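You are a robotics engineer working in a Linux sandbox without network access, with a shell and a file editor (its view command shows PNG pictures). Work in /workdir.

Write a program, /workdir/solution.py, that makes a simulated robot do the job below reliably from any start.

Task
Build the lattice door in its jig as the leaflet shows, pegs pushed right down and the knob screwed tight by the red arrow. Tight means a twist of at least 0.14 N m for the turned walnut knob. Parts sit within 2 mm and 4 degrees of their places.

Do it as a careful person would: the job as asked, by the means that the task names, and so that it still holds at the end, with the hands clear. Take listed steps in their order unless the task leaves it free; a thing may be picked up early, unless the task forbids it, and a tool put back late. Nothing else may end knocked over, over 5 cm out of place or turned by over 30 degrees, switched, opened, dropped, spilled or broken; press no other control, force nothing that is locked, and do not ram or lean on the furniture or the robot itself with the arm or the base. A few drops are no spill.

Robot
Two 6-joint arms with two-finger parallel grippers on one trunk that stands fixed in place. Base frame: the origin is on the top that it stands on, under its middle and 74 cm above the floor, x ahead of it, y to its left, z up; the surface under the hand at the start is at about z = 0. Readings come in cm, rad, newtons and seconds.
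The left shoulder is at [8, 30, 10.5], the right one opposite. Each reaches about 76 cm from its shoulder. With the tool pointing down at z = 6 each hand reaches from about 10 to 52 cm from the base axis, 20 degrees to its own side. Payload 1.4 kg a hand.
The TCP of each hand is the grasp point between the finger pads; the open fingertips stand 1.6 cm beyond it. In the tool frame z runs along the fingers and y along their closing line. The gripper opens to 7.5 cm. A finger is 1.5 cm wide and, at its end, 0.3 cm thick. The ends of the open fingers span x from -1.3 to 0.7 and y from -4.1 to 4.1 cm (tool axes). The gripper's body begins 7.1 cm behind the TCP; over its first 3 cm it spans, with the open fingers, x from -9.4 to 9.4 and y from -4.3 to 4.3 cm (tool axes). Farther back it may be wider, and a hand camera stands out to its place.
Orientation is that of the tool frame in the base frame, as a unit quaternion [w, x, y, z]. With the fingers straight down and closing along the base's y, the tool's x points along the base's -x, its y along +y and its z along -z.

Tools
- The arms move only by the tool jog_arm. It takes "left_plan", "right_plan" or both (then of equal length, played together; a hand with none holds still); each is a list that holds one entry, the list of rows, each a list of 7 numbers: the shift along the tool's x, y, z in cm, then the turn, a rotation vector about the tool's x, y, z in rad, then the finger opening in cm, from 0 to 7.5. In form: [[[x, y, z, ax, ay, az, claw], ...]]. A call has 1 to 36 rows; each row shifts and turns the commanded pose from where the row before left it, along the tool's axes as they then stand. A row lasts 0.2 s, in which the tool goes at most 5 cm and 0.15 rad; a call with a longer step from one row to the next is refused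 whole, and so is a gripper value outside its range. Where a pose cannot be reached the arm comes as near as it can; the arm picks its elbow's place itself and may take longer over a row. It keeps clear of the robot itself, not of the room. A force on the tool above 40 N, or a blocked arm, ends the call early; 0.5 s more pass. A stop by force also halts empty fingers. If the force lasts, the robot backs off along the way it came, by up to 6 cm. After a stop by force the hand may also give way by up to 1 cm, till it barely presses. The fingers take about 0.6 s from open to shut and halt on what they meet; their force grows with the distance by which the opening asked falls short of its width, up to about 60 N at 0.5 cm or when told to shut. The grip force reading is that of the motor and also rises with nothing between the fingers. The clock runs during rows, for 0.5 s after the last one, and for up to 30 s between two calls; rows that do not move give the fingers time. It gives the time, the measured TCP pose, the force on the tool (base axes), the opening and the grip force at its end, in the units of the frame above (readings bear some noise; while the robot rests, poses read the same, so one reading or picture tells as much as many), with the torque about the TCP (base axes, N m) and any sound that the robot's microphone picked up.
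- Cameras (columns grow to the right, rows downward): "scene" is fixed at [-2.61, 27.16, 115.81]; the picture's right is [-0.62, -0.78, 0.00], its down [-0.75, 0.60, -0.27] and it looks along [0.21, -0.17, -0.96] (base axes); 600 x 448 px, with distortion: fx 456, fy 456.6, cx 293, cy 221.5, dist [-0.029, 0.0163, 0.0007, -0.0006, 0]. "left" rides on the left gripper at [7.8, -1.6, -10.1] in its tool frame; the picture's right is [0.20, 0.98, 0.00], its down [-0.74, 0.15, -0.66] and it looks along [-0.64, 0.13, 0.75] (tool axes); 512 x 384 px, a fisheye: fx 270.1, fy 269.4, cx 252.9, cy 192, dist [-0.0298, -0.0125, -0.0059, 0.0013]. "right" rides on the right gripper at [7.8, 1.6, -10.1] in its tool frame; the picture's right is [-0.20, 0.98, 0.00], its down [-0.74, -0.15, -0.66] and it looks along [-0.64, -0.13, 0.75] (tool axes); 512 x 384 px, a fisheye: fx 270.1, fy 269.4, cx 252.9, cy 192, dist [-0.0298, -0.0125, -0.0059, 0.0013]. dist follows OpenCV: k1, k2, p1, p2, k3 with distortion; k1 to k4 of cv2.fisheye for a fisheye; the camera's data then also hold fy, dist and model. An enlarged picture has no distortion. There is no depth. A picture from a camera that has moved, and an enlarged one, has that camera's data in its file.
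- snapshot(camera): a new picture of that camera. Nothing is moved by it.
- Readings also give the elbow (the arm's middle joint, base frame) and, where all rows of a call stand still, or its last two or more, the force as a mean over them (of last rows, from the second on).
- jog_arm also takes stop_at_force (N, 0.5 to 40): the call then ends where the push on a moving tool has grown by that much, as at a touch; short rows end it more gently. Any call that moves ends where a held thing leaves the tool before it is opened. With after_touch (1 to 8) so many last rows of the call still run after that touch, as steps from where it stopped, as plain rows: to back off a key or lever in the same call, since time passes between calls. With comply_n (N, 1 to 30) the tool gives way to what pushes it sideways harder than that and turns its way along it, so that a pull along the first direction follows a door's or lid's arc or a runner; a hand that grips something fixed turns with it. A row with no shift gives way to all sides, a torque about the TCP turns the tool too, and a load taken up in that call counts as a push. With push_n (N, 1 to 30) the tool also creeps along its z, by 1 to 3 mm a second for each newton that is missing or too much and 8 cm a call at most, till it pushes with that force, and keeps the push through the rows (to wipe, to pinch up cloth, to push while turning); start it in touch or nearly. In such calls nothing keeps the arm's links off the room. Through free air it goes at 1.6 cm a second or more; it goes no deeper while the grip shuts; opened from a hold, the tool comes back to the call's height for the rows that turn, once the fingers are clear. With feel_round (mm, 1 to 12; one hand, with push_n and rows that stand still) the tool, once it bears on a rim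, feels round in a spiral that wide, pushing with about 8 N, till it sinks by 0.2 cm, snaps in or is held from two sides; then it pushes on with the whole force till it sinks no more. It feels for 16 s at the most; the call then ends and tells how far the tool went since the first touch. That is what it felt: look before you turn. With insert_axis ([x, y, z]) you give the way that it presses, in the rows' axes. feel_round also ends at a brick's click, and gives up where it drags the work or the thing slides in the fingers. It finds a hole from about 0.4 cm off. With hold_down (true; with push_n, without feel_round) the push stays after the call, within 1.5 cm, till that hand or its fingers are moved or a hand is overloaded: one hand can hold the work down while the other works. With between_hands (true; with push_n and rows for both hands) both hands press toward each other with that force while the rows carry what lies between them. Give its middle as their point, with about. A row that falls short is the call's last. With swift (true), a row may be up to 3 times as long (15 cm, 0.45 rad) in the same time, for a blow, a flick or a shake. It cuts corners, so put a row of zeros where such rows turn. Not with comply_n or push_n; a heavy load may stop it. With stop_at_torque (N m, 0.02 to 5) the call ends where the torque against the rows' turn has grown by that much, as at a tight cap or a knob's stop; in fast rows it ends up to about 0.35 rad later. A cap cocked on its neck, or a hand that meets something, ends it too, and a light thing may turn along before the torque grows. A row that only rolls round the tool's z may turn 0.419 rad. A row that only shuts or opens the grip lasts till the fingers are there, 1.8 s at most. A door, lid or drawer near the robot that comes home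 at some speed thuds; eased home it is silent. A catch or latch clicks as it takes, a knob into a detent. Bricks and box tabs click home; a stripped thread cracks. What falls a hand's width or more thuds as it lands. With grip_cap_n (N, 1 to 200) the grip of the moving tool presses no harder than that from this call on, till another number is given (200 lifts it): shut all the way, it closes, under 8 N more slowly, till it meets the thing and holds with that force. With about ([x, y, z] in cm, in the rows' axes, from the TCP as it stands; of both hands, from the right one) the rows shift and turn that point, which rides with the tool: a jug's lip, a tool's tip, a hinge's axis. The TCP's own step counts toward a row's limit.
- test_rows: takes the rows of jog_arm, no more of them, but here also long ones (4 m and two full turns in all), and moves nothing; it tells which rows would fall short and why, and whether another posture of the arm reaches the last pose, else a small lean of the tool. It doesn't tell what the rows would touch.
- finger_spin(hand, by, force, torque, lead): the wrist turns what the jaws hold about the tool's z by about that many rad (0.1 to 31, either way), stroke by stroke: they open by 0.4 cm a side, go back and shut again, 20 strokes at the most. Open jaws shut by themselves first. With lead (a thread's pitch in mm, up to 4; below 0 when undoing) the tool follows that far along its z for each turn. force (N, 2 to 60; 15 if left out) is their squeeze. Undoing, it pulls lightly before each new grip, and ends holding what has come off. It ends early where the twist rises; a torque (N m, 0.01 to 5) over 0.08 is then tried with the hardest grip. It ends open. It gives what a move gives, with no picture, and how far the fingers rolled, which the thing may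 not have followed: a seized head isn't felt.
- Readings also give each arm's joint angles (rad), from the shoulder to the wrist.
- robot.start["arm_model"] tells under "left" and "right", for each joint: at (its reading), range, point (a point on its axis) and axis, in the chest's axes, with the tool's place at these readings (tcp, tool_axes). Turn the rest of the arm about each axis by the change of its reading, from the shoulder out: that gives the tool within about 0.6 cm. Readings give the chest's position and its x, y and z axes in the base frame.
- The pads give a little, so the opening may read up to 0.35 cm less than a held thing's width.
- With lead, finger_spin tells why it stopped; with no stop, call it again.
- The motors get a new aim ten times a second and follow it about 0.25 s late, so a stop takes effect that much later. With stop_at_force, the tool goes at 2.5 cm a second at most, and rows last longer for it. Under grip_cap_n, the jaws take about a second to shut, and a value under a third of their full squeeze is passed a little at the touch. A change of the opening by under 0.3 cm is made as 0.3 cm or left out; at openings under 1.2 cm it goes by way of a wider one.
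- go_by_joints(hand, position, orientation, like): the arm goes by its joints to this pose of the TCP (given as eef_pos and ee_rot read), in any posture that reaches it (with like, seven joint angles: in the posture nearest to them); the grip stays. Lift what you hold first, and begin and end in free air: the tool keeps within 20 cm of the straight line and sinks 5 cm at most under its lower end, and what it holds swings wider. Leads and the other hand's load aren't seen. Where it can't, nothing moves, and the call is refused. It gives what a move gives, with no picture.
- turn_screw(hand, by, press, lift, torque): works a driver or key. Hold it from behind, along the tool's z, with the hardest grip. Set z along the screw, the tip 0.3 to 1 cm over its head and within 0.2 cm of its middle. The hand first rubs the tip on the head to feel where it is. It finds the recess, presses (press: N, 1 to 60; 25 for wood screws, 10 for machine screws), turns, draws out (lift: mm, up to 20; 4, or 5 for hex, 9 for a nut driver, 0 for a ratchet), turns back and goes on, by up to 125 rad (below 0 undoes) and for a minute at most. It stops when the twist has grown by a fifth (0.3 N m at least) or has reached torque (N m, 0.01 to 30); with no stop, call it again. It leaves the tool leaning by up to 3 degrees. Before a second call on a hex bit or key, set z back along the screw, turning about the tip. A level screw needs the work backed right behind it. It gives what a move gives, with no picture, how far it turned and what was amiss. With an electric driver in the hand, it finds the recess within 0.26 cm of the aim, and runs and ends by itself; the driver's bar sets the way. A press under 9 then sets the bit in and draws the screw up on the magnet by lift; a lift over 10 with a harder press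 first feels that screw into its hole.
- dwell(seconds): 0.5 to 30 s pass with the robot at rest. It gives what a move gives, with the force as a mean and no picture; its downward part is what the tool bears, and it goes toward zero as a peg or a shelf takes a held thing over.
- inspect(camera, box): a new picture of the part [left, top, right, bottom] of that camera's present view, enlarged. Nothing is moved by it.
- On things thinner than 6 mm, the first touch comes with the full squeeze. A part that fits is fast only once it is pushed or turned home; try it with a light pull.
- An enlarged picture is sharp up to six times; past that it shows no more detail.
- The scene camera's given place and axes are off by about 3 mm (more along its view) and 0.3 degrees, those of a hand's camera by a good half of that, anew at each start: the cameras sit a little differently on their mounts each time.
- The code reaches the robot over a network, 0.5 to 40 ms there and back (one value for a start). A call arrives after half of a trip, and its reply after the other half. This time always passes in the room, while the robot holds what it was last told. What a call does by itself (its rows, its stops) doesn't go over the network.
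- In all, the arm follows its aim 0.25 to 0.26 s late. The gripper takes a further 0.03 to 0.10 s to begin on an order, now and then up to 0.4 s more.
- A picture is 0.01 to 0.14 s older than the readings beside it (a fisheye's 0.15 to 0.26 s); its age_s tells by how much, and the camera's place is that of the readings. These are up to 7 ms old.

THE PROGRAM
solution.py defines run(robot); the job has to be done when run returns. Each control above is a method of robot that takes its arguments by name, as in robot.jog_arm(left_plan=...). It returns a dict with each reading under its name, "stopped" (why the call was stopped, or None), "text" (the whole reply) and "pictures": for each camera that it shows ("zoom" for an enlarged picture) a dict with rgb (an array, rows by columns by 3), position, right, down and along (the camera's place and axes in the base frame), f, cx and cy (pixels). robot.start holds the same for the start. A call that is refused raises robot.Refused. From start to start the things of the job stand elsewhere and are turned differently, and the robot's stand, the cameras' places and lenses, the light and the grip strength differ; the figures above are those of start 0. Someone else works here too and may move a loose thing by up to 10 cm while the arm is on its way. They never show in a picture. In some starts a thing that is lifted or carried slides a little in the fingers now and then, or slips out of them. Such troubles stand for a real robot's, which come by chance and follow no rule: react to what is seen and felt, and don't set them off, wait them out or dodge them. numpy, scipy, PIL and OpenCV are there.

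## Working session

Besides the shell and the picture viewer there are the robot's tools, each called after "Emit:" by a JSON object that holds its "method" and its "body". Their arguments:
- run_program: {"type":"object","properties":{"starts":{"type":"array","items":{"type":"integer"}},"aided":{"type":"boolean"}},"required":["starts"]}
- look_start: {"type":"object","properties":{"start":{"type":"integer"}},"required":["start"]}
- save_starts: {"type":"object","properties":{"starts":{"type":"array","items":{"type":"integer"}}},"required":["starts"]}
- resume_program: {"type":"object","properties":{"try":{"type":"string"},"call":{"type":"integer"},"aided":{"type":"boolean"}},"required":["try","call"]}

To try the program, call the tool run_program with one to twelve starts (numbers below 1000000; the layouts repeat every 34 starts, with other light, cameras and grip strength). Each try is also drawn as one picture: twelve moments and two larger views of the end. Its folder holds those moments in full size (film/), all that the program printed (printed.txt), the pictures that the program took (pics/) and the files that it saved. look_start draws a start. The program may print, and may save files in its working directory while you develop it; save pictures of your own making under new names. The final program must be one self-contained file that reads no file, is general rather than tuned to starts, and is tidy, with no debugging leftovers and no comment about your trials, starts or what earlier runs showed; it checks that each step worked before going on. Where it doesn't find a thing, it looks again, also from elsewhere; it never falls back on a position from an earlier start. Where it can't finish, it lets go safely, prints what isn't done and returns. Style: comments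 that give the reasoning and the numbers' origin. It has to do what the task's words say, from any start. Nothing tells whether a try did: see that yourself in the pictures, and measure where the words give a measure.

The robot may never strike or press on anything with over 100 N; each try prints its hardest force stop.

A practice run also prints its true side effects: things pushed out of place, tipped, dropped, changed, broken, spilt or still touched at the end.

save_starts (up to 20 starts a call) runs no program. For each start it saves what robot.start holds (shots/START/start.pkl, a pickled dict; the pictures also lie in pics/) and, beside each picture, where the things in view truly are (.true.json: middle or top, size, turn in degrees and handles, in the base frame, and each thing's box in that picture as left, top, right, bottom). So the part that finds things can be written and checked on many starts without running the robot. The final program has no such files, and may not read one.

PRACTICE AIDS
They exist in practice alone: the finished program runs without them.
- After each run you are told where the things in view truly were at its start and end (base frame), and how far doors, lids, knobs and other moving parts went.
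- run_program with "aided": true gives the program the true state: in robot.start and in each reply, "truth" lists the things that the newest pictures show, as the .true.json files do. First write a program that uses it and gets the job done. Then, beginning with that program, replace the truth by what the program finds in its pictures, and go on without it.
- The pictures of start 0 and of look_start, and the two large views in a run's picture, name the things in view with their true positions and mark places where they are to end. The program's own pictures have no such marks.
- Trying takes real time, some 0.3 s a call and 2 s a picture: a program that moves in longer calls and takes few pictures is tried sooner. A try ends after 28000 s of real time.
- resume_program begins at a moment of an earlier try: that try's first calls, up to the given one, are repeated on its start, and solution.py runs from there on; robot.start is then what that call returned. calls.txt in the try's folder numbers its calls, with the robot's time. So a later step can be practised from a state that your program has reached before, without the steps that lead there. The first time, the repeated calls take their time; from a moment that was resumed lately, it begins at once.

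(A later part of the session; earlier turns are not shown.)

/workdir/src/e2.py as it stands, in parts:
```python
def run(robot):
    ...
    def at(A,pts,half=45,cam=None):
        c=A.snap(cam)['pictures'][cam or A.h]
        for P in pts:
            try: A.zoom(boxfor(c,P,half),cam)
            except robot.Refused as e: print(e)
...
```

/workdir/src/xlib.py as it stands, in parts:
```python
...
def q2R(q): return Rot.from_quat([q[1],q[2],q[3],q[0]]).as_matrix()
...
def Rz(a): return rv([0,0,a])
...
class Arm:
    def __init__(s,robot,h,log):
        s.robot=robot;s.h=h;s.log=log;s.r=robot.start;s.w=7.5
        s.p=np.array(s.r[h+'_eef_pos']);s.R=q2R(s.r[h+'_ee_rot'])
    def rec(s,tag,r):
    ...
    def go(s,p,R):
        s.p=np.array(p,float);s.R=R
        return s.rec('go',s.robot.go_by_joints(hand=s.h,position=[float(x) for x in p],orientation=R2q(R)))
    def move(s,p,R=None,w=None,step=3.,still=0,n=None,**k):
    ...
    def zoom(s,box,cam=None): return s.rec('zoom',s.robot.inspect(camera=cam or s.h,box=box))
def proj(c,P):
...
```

View /workdir/tmp/a.png

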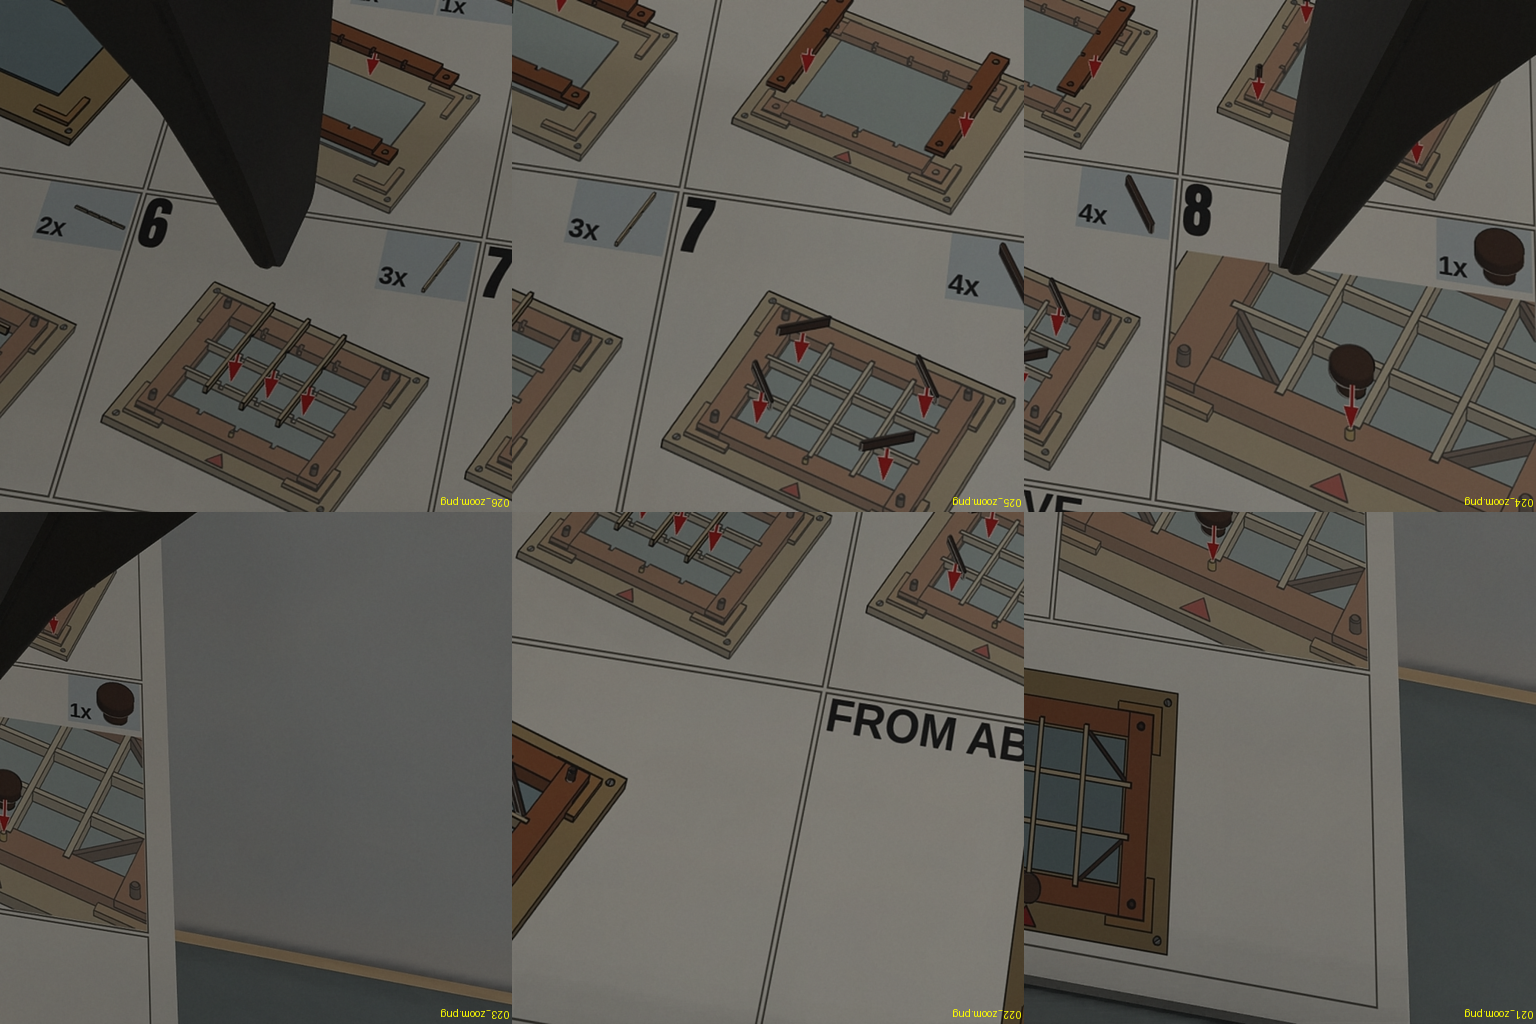

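View /workdir/tmp/b.png

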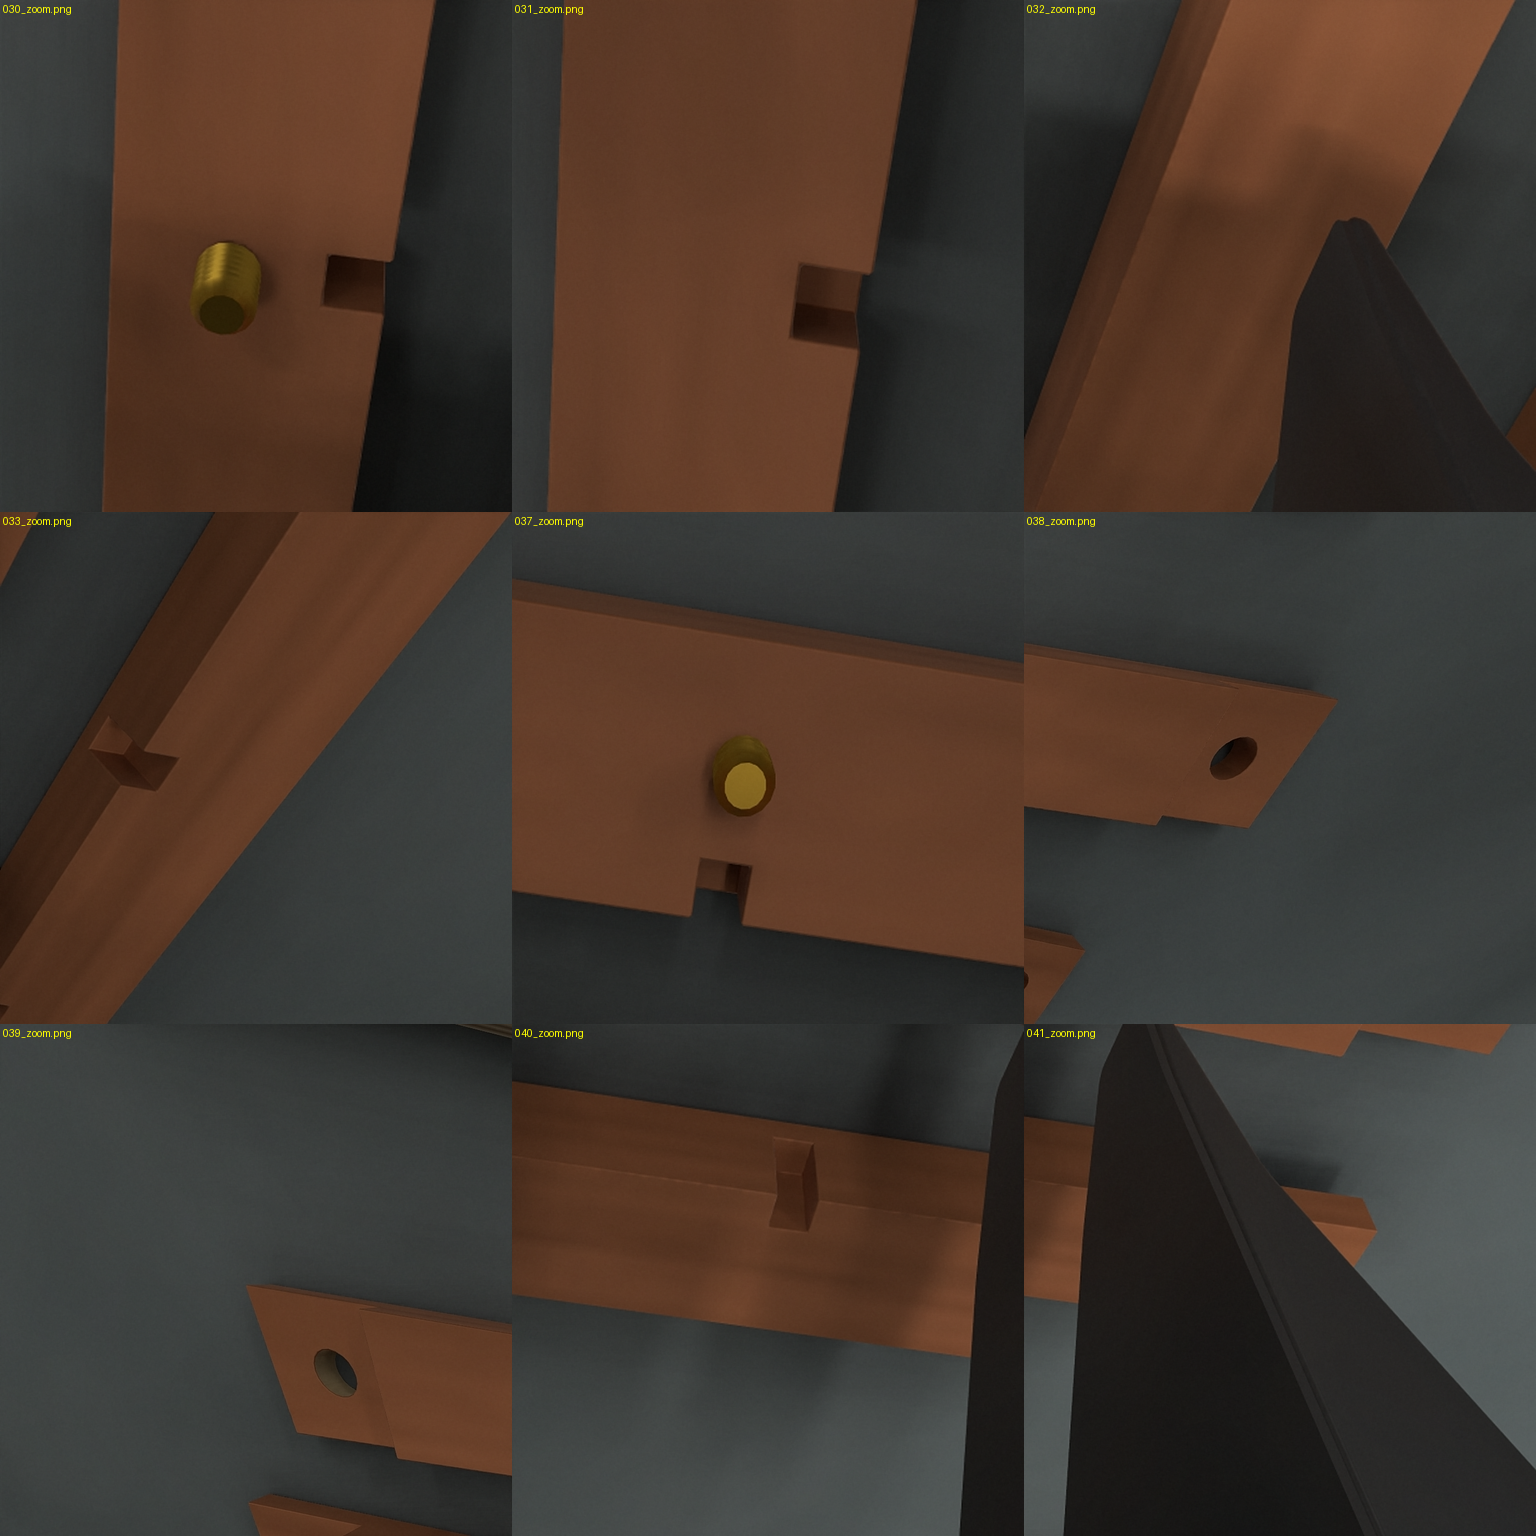

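View /workdir/tmp/c.png

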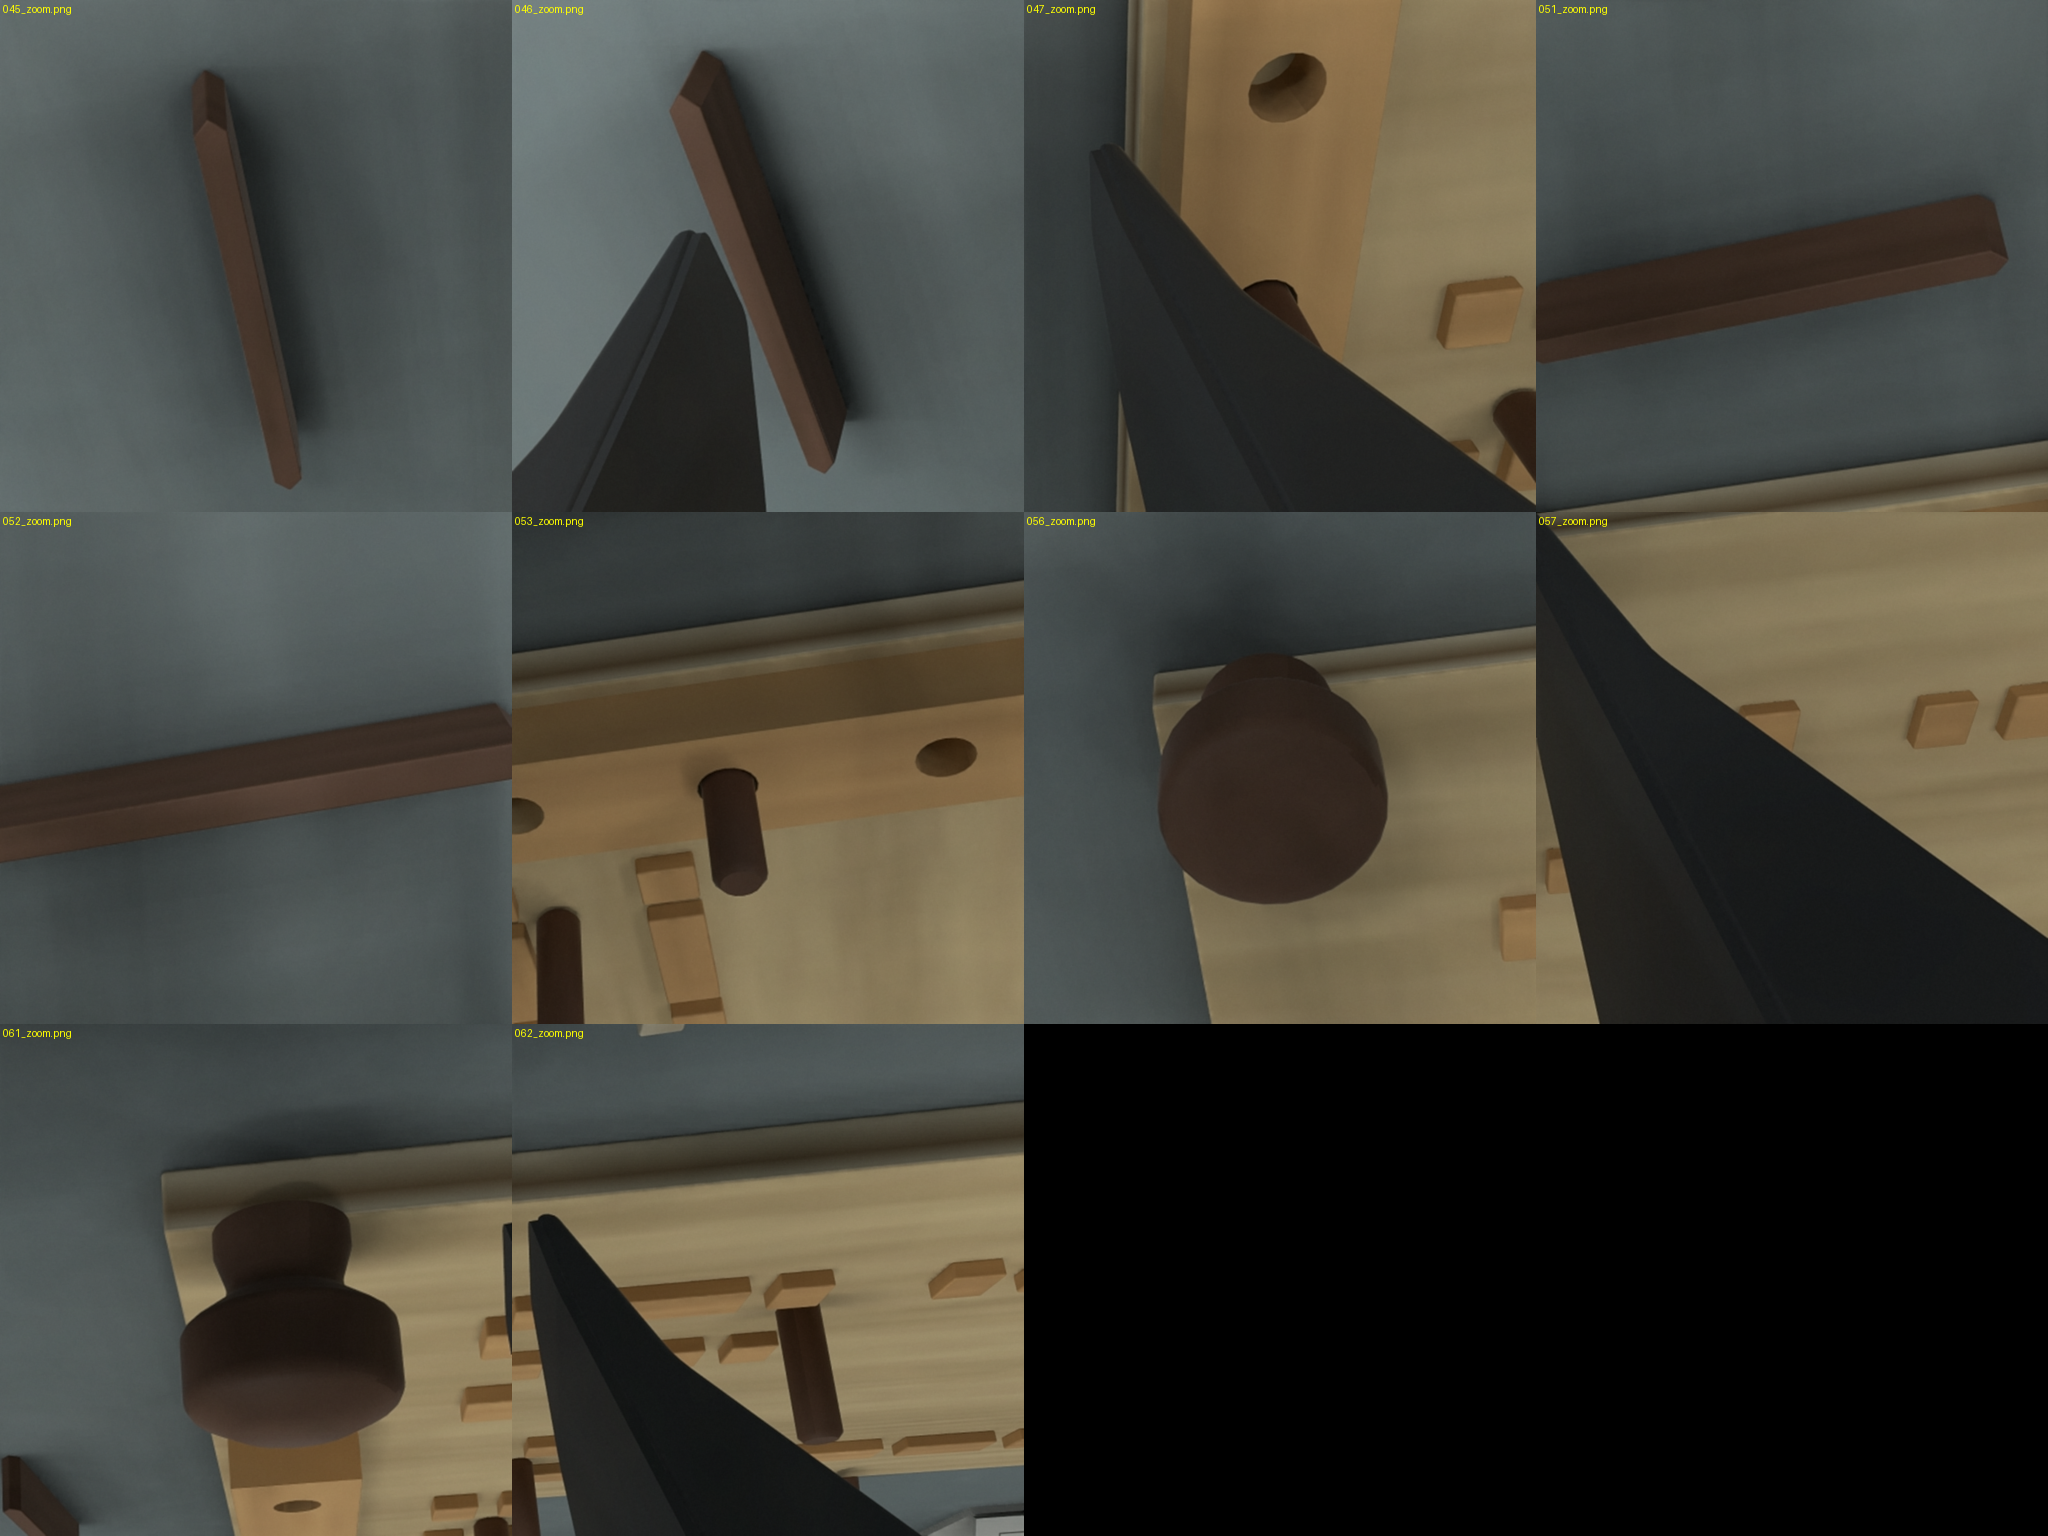

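```bash
cd /workdir; cat > src/xv.py <<'E'
exec(open('/workdir/src/xlib.py').read())
import cv2,json,glob
from PIL import Image
def load(f):
    c=json.load(open(f[:-4]+'.json'));c={k:(np.array(v) if isinstance(v,list) else v) for k,v in c.items()}
    c['rgb']=np.array(Image.open(f).convert('RGB'));return c
def ortho(cs,cx,cy,z,w,h,res,yaw=0,grid=1):
    X,Y=np.meshgrid(np.arange(int(w/res))*res-w/2,np.arange(int(h/res))*res-h/2)
    # image right=-y, up=+x
    P=np.stack([-Y,-X,0*X],-1)@Rz(yaw).T+[cx,cy,z]
    out=np.zeros(X.shape+(3,),np.uint8)
    for c in cs:
        uv=proj(c,P).astype(np.float32);H,W=c['rgb'].shape[:2]
        m=(uv[...,0]>0)&(uv[...,0]<W-1)&(uv[...,1]>0)&(uv[...,1]<H-1)&((P-c['position'])@c['along']>0)
        out[m]=cv2.remap(c['rgb'],uv[...,0],uv[...,1],cv2.INTER_CUBIC)[m]
    if grid:
        for g in np.arange(-60,60,grid):
            u=int(round((-g+w/2)/res));v=int(round((-g+h/2)/res))
            if 0<=u<out.shape[1]: out[::8,u]=(0,0,255);cv2.putText(out,'%g'%g,(u+2,12),0,0.4,(255,0,255))
            if 0<=v<out.shape[0]: out[v,::8]=(0,0,255);cv2.putText(out,'%g'%g,(2,v-2),0,0.4,(255,0,255))
    return out
def unproj(c,uv,z):
    uv=np.asarray(uv,float);d=((uv[...,0:1]-c['cx'])/c['f'])*c['right']+((uv[...,1:2]-c['cy'])/c['f'])*c['down']+c['along']
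    return c['position']+d*((z-c['position'][2])/d[...,2:3])
E
python3 - <<'E'
exec(open('/workdir/src/xv.py').read())
fs=sorted(glob.glob('/workdir/runs/006_start4/pics/*zoom.png'))[:12]
cs=[load(f) for f in fs]
print(cs[0]['f'],cs[0]['position'])
Image.fromarray(ortho(cs,33.5,17,1.2,84,32,0.042,grid=2)).save('/workdir/tmp/a.png')
E
```

```text
3213.8 [  2.15  16.56 126.28]
```

View /workdir/tmp/a.png

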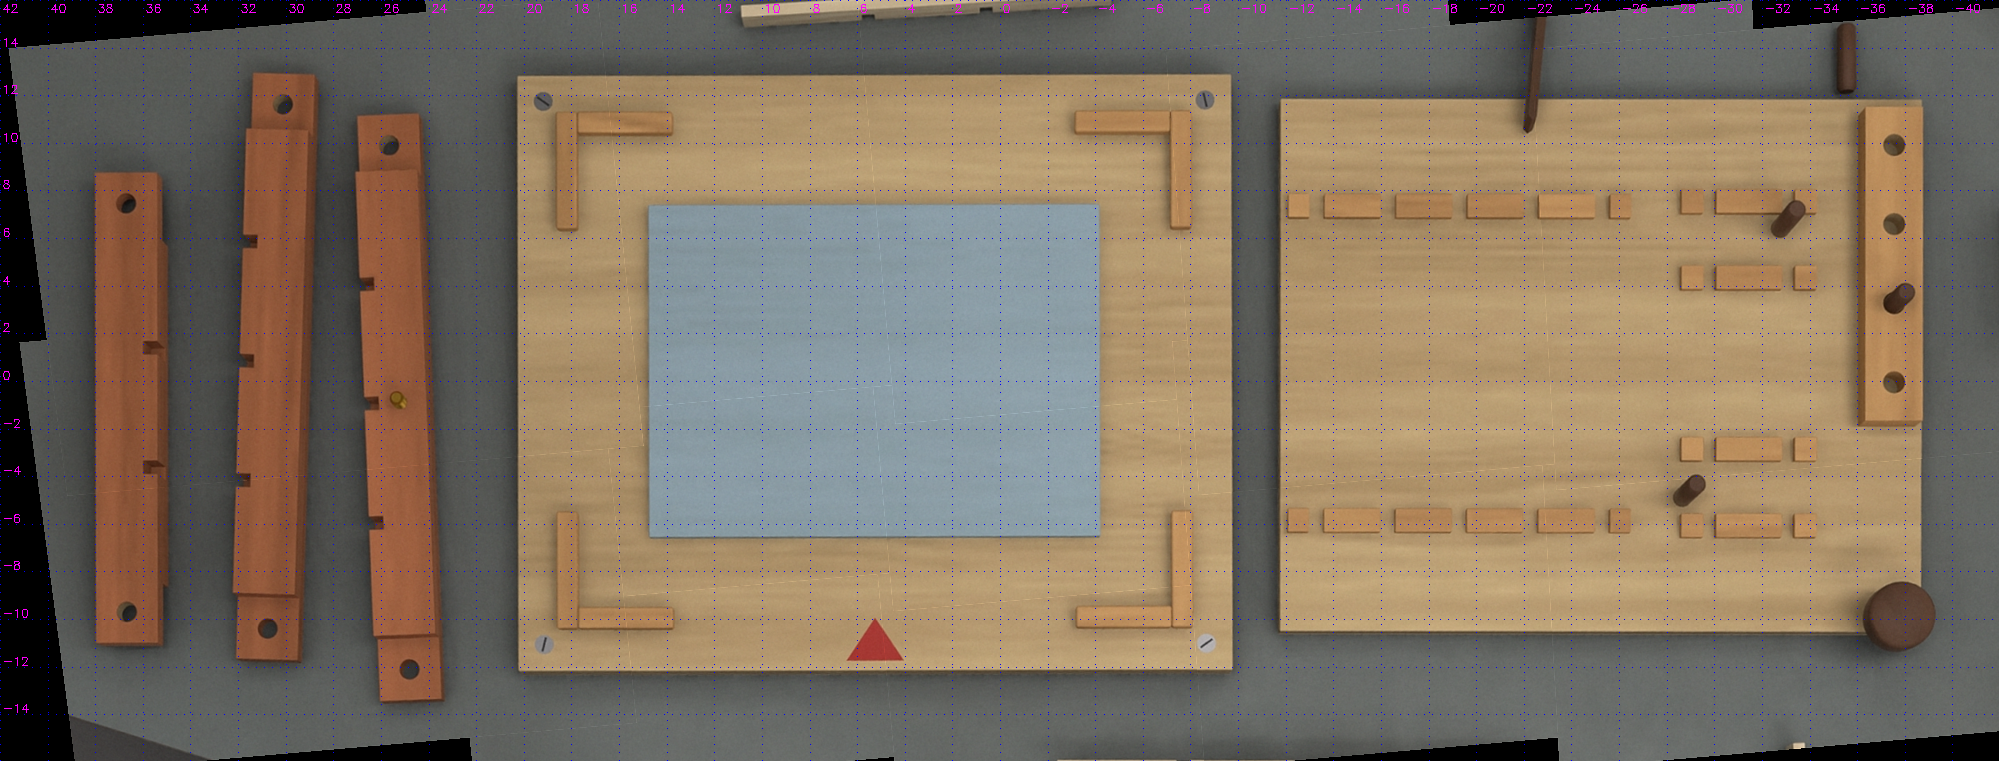

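```bash
cd /workdir; python3 - <<'E'
exec(open('/workdir/src/xv.py').read())
ims=[]
for h,box in (('left',(160,120,350,200)),('right',(160,120,350,200))):
  row=[]
  for s in range(12):
    st=pickle.load(open(f'/workdir/shots/{s}/start.pkl','rb'));c=st['pictures'][h];Rt=q2R(st[h+'_ee_rot'])
    im=cv2.resize(c['rgb'][box[1]:box[3],box[0]:box[2]],None,fx=3,fy=3,interpolation=cv2.INTER_CUBIC)
    im=np.clip(im*1.5,0,255).astype(np.uint8)
    for y in (-3.75,3.75):
        u,v=(proj(c,np.array(st[h+'_eef_pos'])+Rt@[0,y,1.6])-box[:2]+.5)*3
        cv2.circle(im,(int(u),int(v)),2,(255,0,0),-1)
    for x in range(0,570,30): im[::6,x]=(0,255,0)
    for x in range(0,240,30): im[x,::6]=(0,255,0)
    cv2.putText(im,str(np.round(Rt.T@(c['position']-st[h+'_eef_pos']),2)),(150,230),0,0.6,(255,255,0))
    row.append(im)
  ims+=row[:6]
Image.fromarray(np.vstack([np.hstack(ims[i:i+3]) for i in range(0,12,3)])).save('tmp/a.png')
E
```

```text
(no output)
```

View /workdir/tmp/a.png

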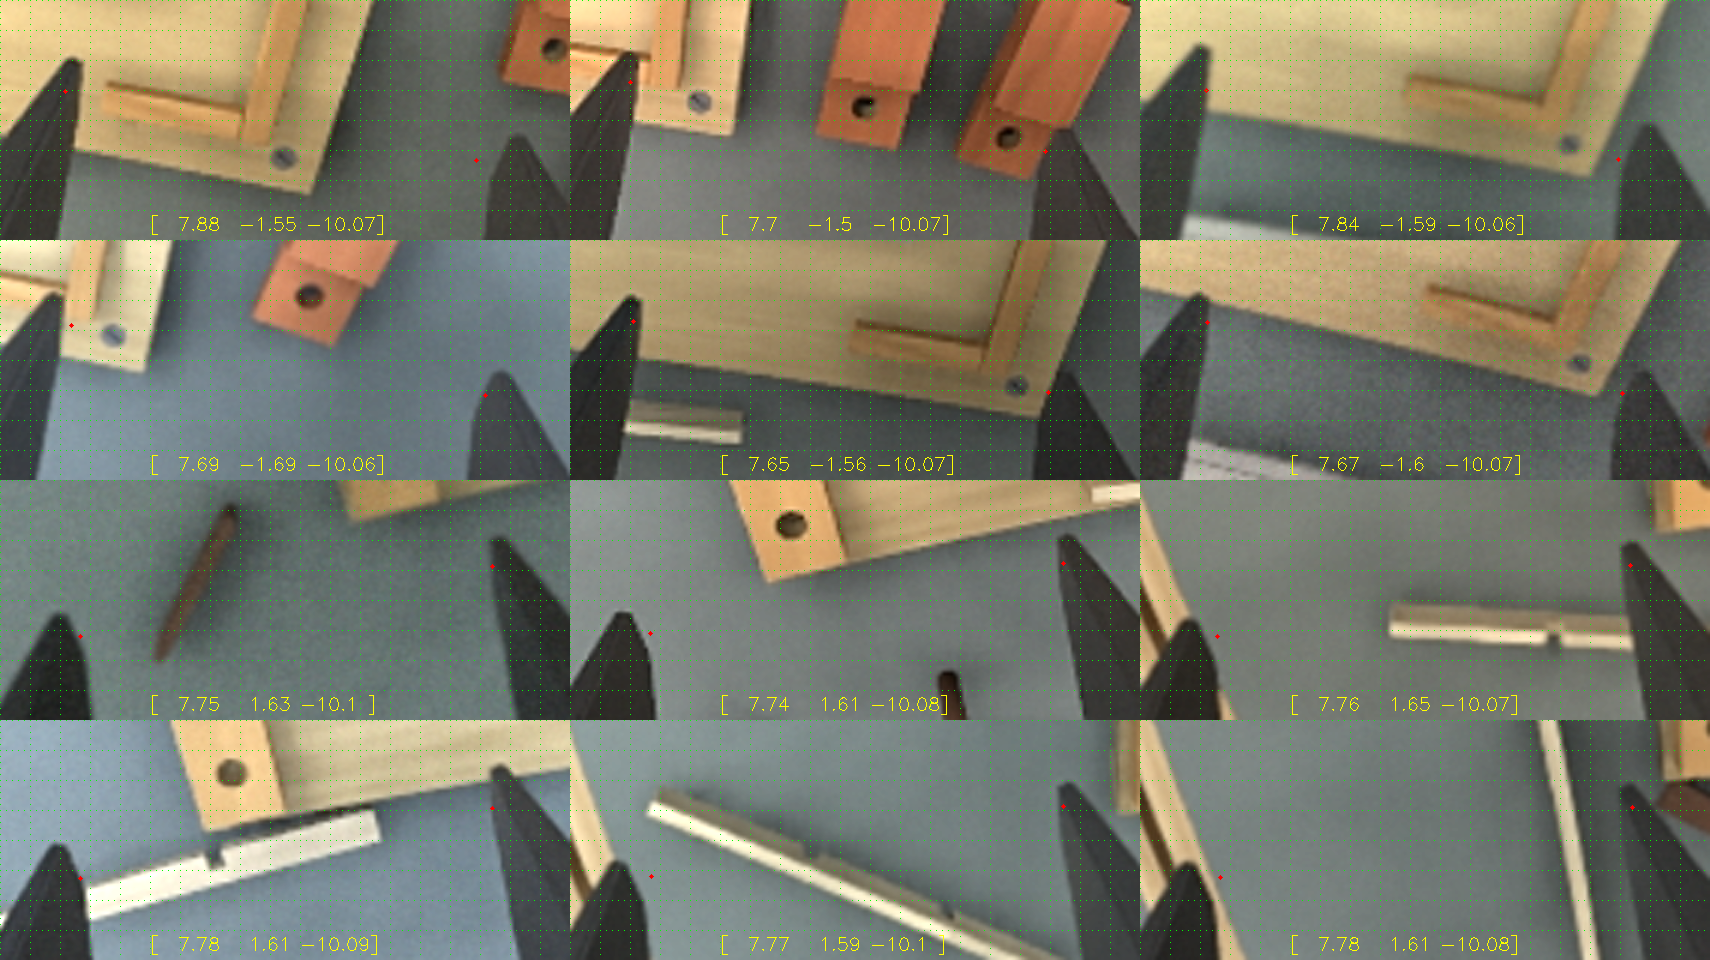

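```bash
cd /workdir; python3 - <<'E'
exec(open('/workdir/src/xv.py').read())
out=[]
for s in range(34):
    st=pickle.load(open(f'/workdir/shots/{s}/start.pkl','rb'));c=st['pictures']['scene']
    T=json.load(open(f'shots/{s}/pics/000_scene.true.json'))['things']
    o=ortho([c],35,0,1.0,160,90,0.33,grid=0)
    f=cv2.GaussianBlur(o.astype(float),(0,0),1)+1
    m=((np.log(f[...,0]/f[...,2])<-0.15)&(f[...,1]>100)).astype(np.uint8)
    odd=[(t['name'].split()[0]+t['name'].split()[-1],t['tilt'],t['centre'],t['yaw']) for t in T if t['tilt']!=0]
    comb=[(t['centre'][:2],t['yaw']) for t in T if 'bar' in t['name'] and abs(t['centre'][2]-1.5)<.05][:1]
    print(s,comb,odd)
    cv2.putText(o,str(s),(5,20),0,0.7,(255,255,0),2)
    for t in T:
        u=int((80-t['centre'][1])/.33);v=int((80-t['centre'][0])/.33);cv2.circle(o,(u,v),2,(255,0,0) if t['tilt'] else (0,255,0),-1)
    for y in (-30,30): cv2.circle(o,(int((80-y)/.33),int(74/.33)),int(46/.33),(0,0,255),1)
    out.append(o)
out+=[out[0]*0]*2
Image.fromarray(np.vstack([np.hstack(out[i:i+4]) for i in range(0,20,4)])).save('tmp/a.png')
Image.fromarray(np.vstack([np.hstack(out[i:i+4]) for i in range(20,36,4)])).save('tmp/b.png')
E
```

```text
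0 [([33.5, -5.5], 0.0)] [('pointedbrace', 90, [46.6, -17.0, 0.2], 117.0)]
1 [([33.5, -16.5], 0.0)] [('shortbar', 4, [30.2, -39.7, 1.1], -82.0)]
2 [([33.5, -0.5], 0.0)] [('pointedbrace', 10, [20.2, -5.4, 1.1], -1.0)]
3 [([33.5, -10.5], 0.0)] [('shortbar', 90, [46.5, -35.5, 0.3], -85.0), ('walnutpeg', 90, [29.2, -30.5, 1.3], 86.0)]
4 [] [('pointedbrace', 12, [47.1, -5.8, 1.2], -7.0)]
5 [([33.5, -0.5], 0.0)] [('pointedbrace', 90, [47.2, -20.3, 0.2], -125.0)]
6 [([33.5, -20.5], 0.0)] [('pointedbrace', 90, [45.6, -41.9, 0.2], 79.0), ('pointedbrace', 90, [21.4, -39.3, 0.2], -90.0)]
7 [([35.4, -6.6], 0.0)] [('shortbar', 6, [47.2, -15.9, 1.4], 176.0), ('shortbar', 4, [51.3, -18.6, 1.2], -1.0), ('pointedbrace', 11, [22.1, -32.9, 1.1], 25.0)]
8 [([33.5, -10.5], 0.0)] [('walnutpeg', 90, [27.0, -34.4, 0.4], -174.0), ('pointedbrace', 90, [37.8, -37.4, 0.2], 3.0), ('walnutpeg', 90, [38.8, -34.4, 0.4], 172.0)]
9 [([33.5, -40.5], 0.0)] [('walnutpeg', 90, [34.7, -64.4, 0.4], 180.0)]
10 [([33.5, -16.5], 0.0)] [('pointedbrace', 91, [20.4, -31.4, 0.8], -6.0)]
11 [([34.9, 3.7], 20.0)] []
12 [([33.5, -37.5], 0.0)] []
13 [([33.5, -6.5], 0.0)] []
14 [([33.5, -8.5], 0.0)] [('longbar', 90, [21.4, -19.5, 0.3], -90.0)]
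15 [([33.5, -0.5], 0.0)] [('shortbar', 26, [37.7, 5.0, 1.2], 11.0), ('shortbar', 7, [48.1, -29.0, 1.1], -63.0), ('pointedbrace', 102, [45.6, -10.6, 0.8], -49.0)]
16 [([33.5, -40.5], 0.0)] [('longbar', 90, [48.3, -18.0, 0.3], -88.0), ('shortbar', 4, [17.0, -62.2, 1.1], -7.0)]
17 [([33.5, 2.5], 0.0)] [('pointedbrace', 10, [20.0, -21.1, 1.1], 179.0)]
18 [([33.5, 2.5], 0.0)] []
19 [([43.0, -36.4], -12.0)] [('longbar', 4, [22.6, -67.0, 1.2], -94.0)]
20 [([33.5, -17.5], 0.0)] [('pointedbrace', 10, [47.0, -31.9, 1.1], 13.0), ('pointedbrace', 10, [20.0, -24.6, 1.1], 166.0)]
21 [([33.5, -7.5], 0.0)] [('pointedbrace', 17, [19.1, 8.8, 1.2], -143.0)]
22 [([33.5, -0.5], 0.0)] [('longbar', 90, [41.9, 5.3, 0.3], 2.0), ('walnutpeg', 90, [20.4, -19.4, 0.4], 90.0), ('walnutpeg', 90, [41.9, -18.7, 1.3], -167.0)]
23 [([33.5, 2.5], 0.0)] []
24 [([33.5, 2.5], 0.0)] [('shortbar', 4, [49.9, -17.3, 1.1], -5.0), ('pointedbrace', 9, [19.7, -22.0, 1.1], 176.0)]
25 [([28.9, -40.9], 7.0)] [('pointedbrace', 95, [20.7, -35.7, 0.8], -24.0)]
26 [([33.5, -0.5], 0.0)] [('pointedbrace', 90, [20.2, -17.3, 0.2], -58.0), ('pointedbrace', 20, [35.0, 4.6, 1.3], 47.0), ('pointedbrace', 102, [21.2, -8.8, 0.8], 129.0)]
27 [([33.5, -5.5], 0.0)] []
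28 [([33.5, -49.5], 0.0)] [('shortbar', 5, [17.7, -43.7, 1.1], 148.0), ('shortbar', 4, [49.6, -59.7, 1.2], 1.0)]
29 [([28.5, -5.5], 0.0)] [('pointedbrace', 180, [22.4, 1.1, 0.6], -168.0), ('pointedbrace', 101, [41.2, -14.7, 0.7], -127.0)]
30 [([33.5, 2.5], 0.0)] [('walnutpeg', 90, [29.2, -21.4, 1.3], -89.0)]
31 [([33.5, 2.5], 0.0)] []
32 [([33.5, -5.5], 0.0)] []
33 [([32.3, -39.7], 2.0)] [('longbar', 6, [18.1, -55.5, 1.1], 67.0)]
```

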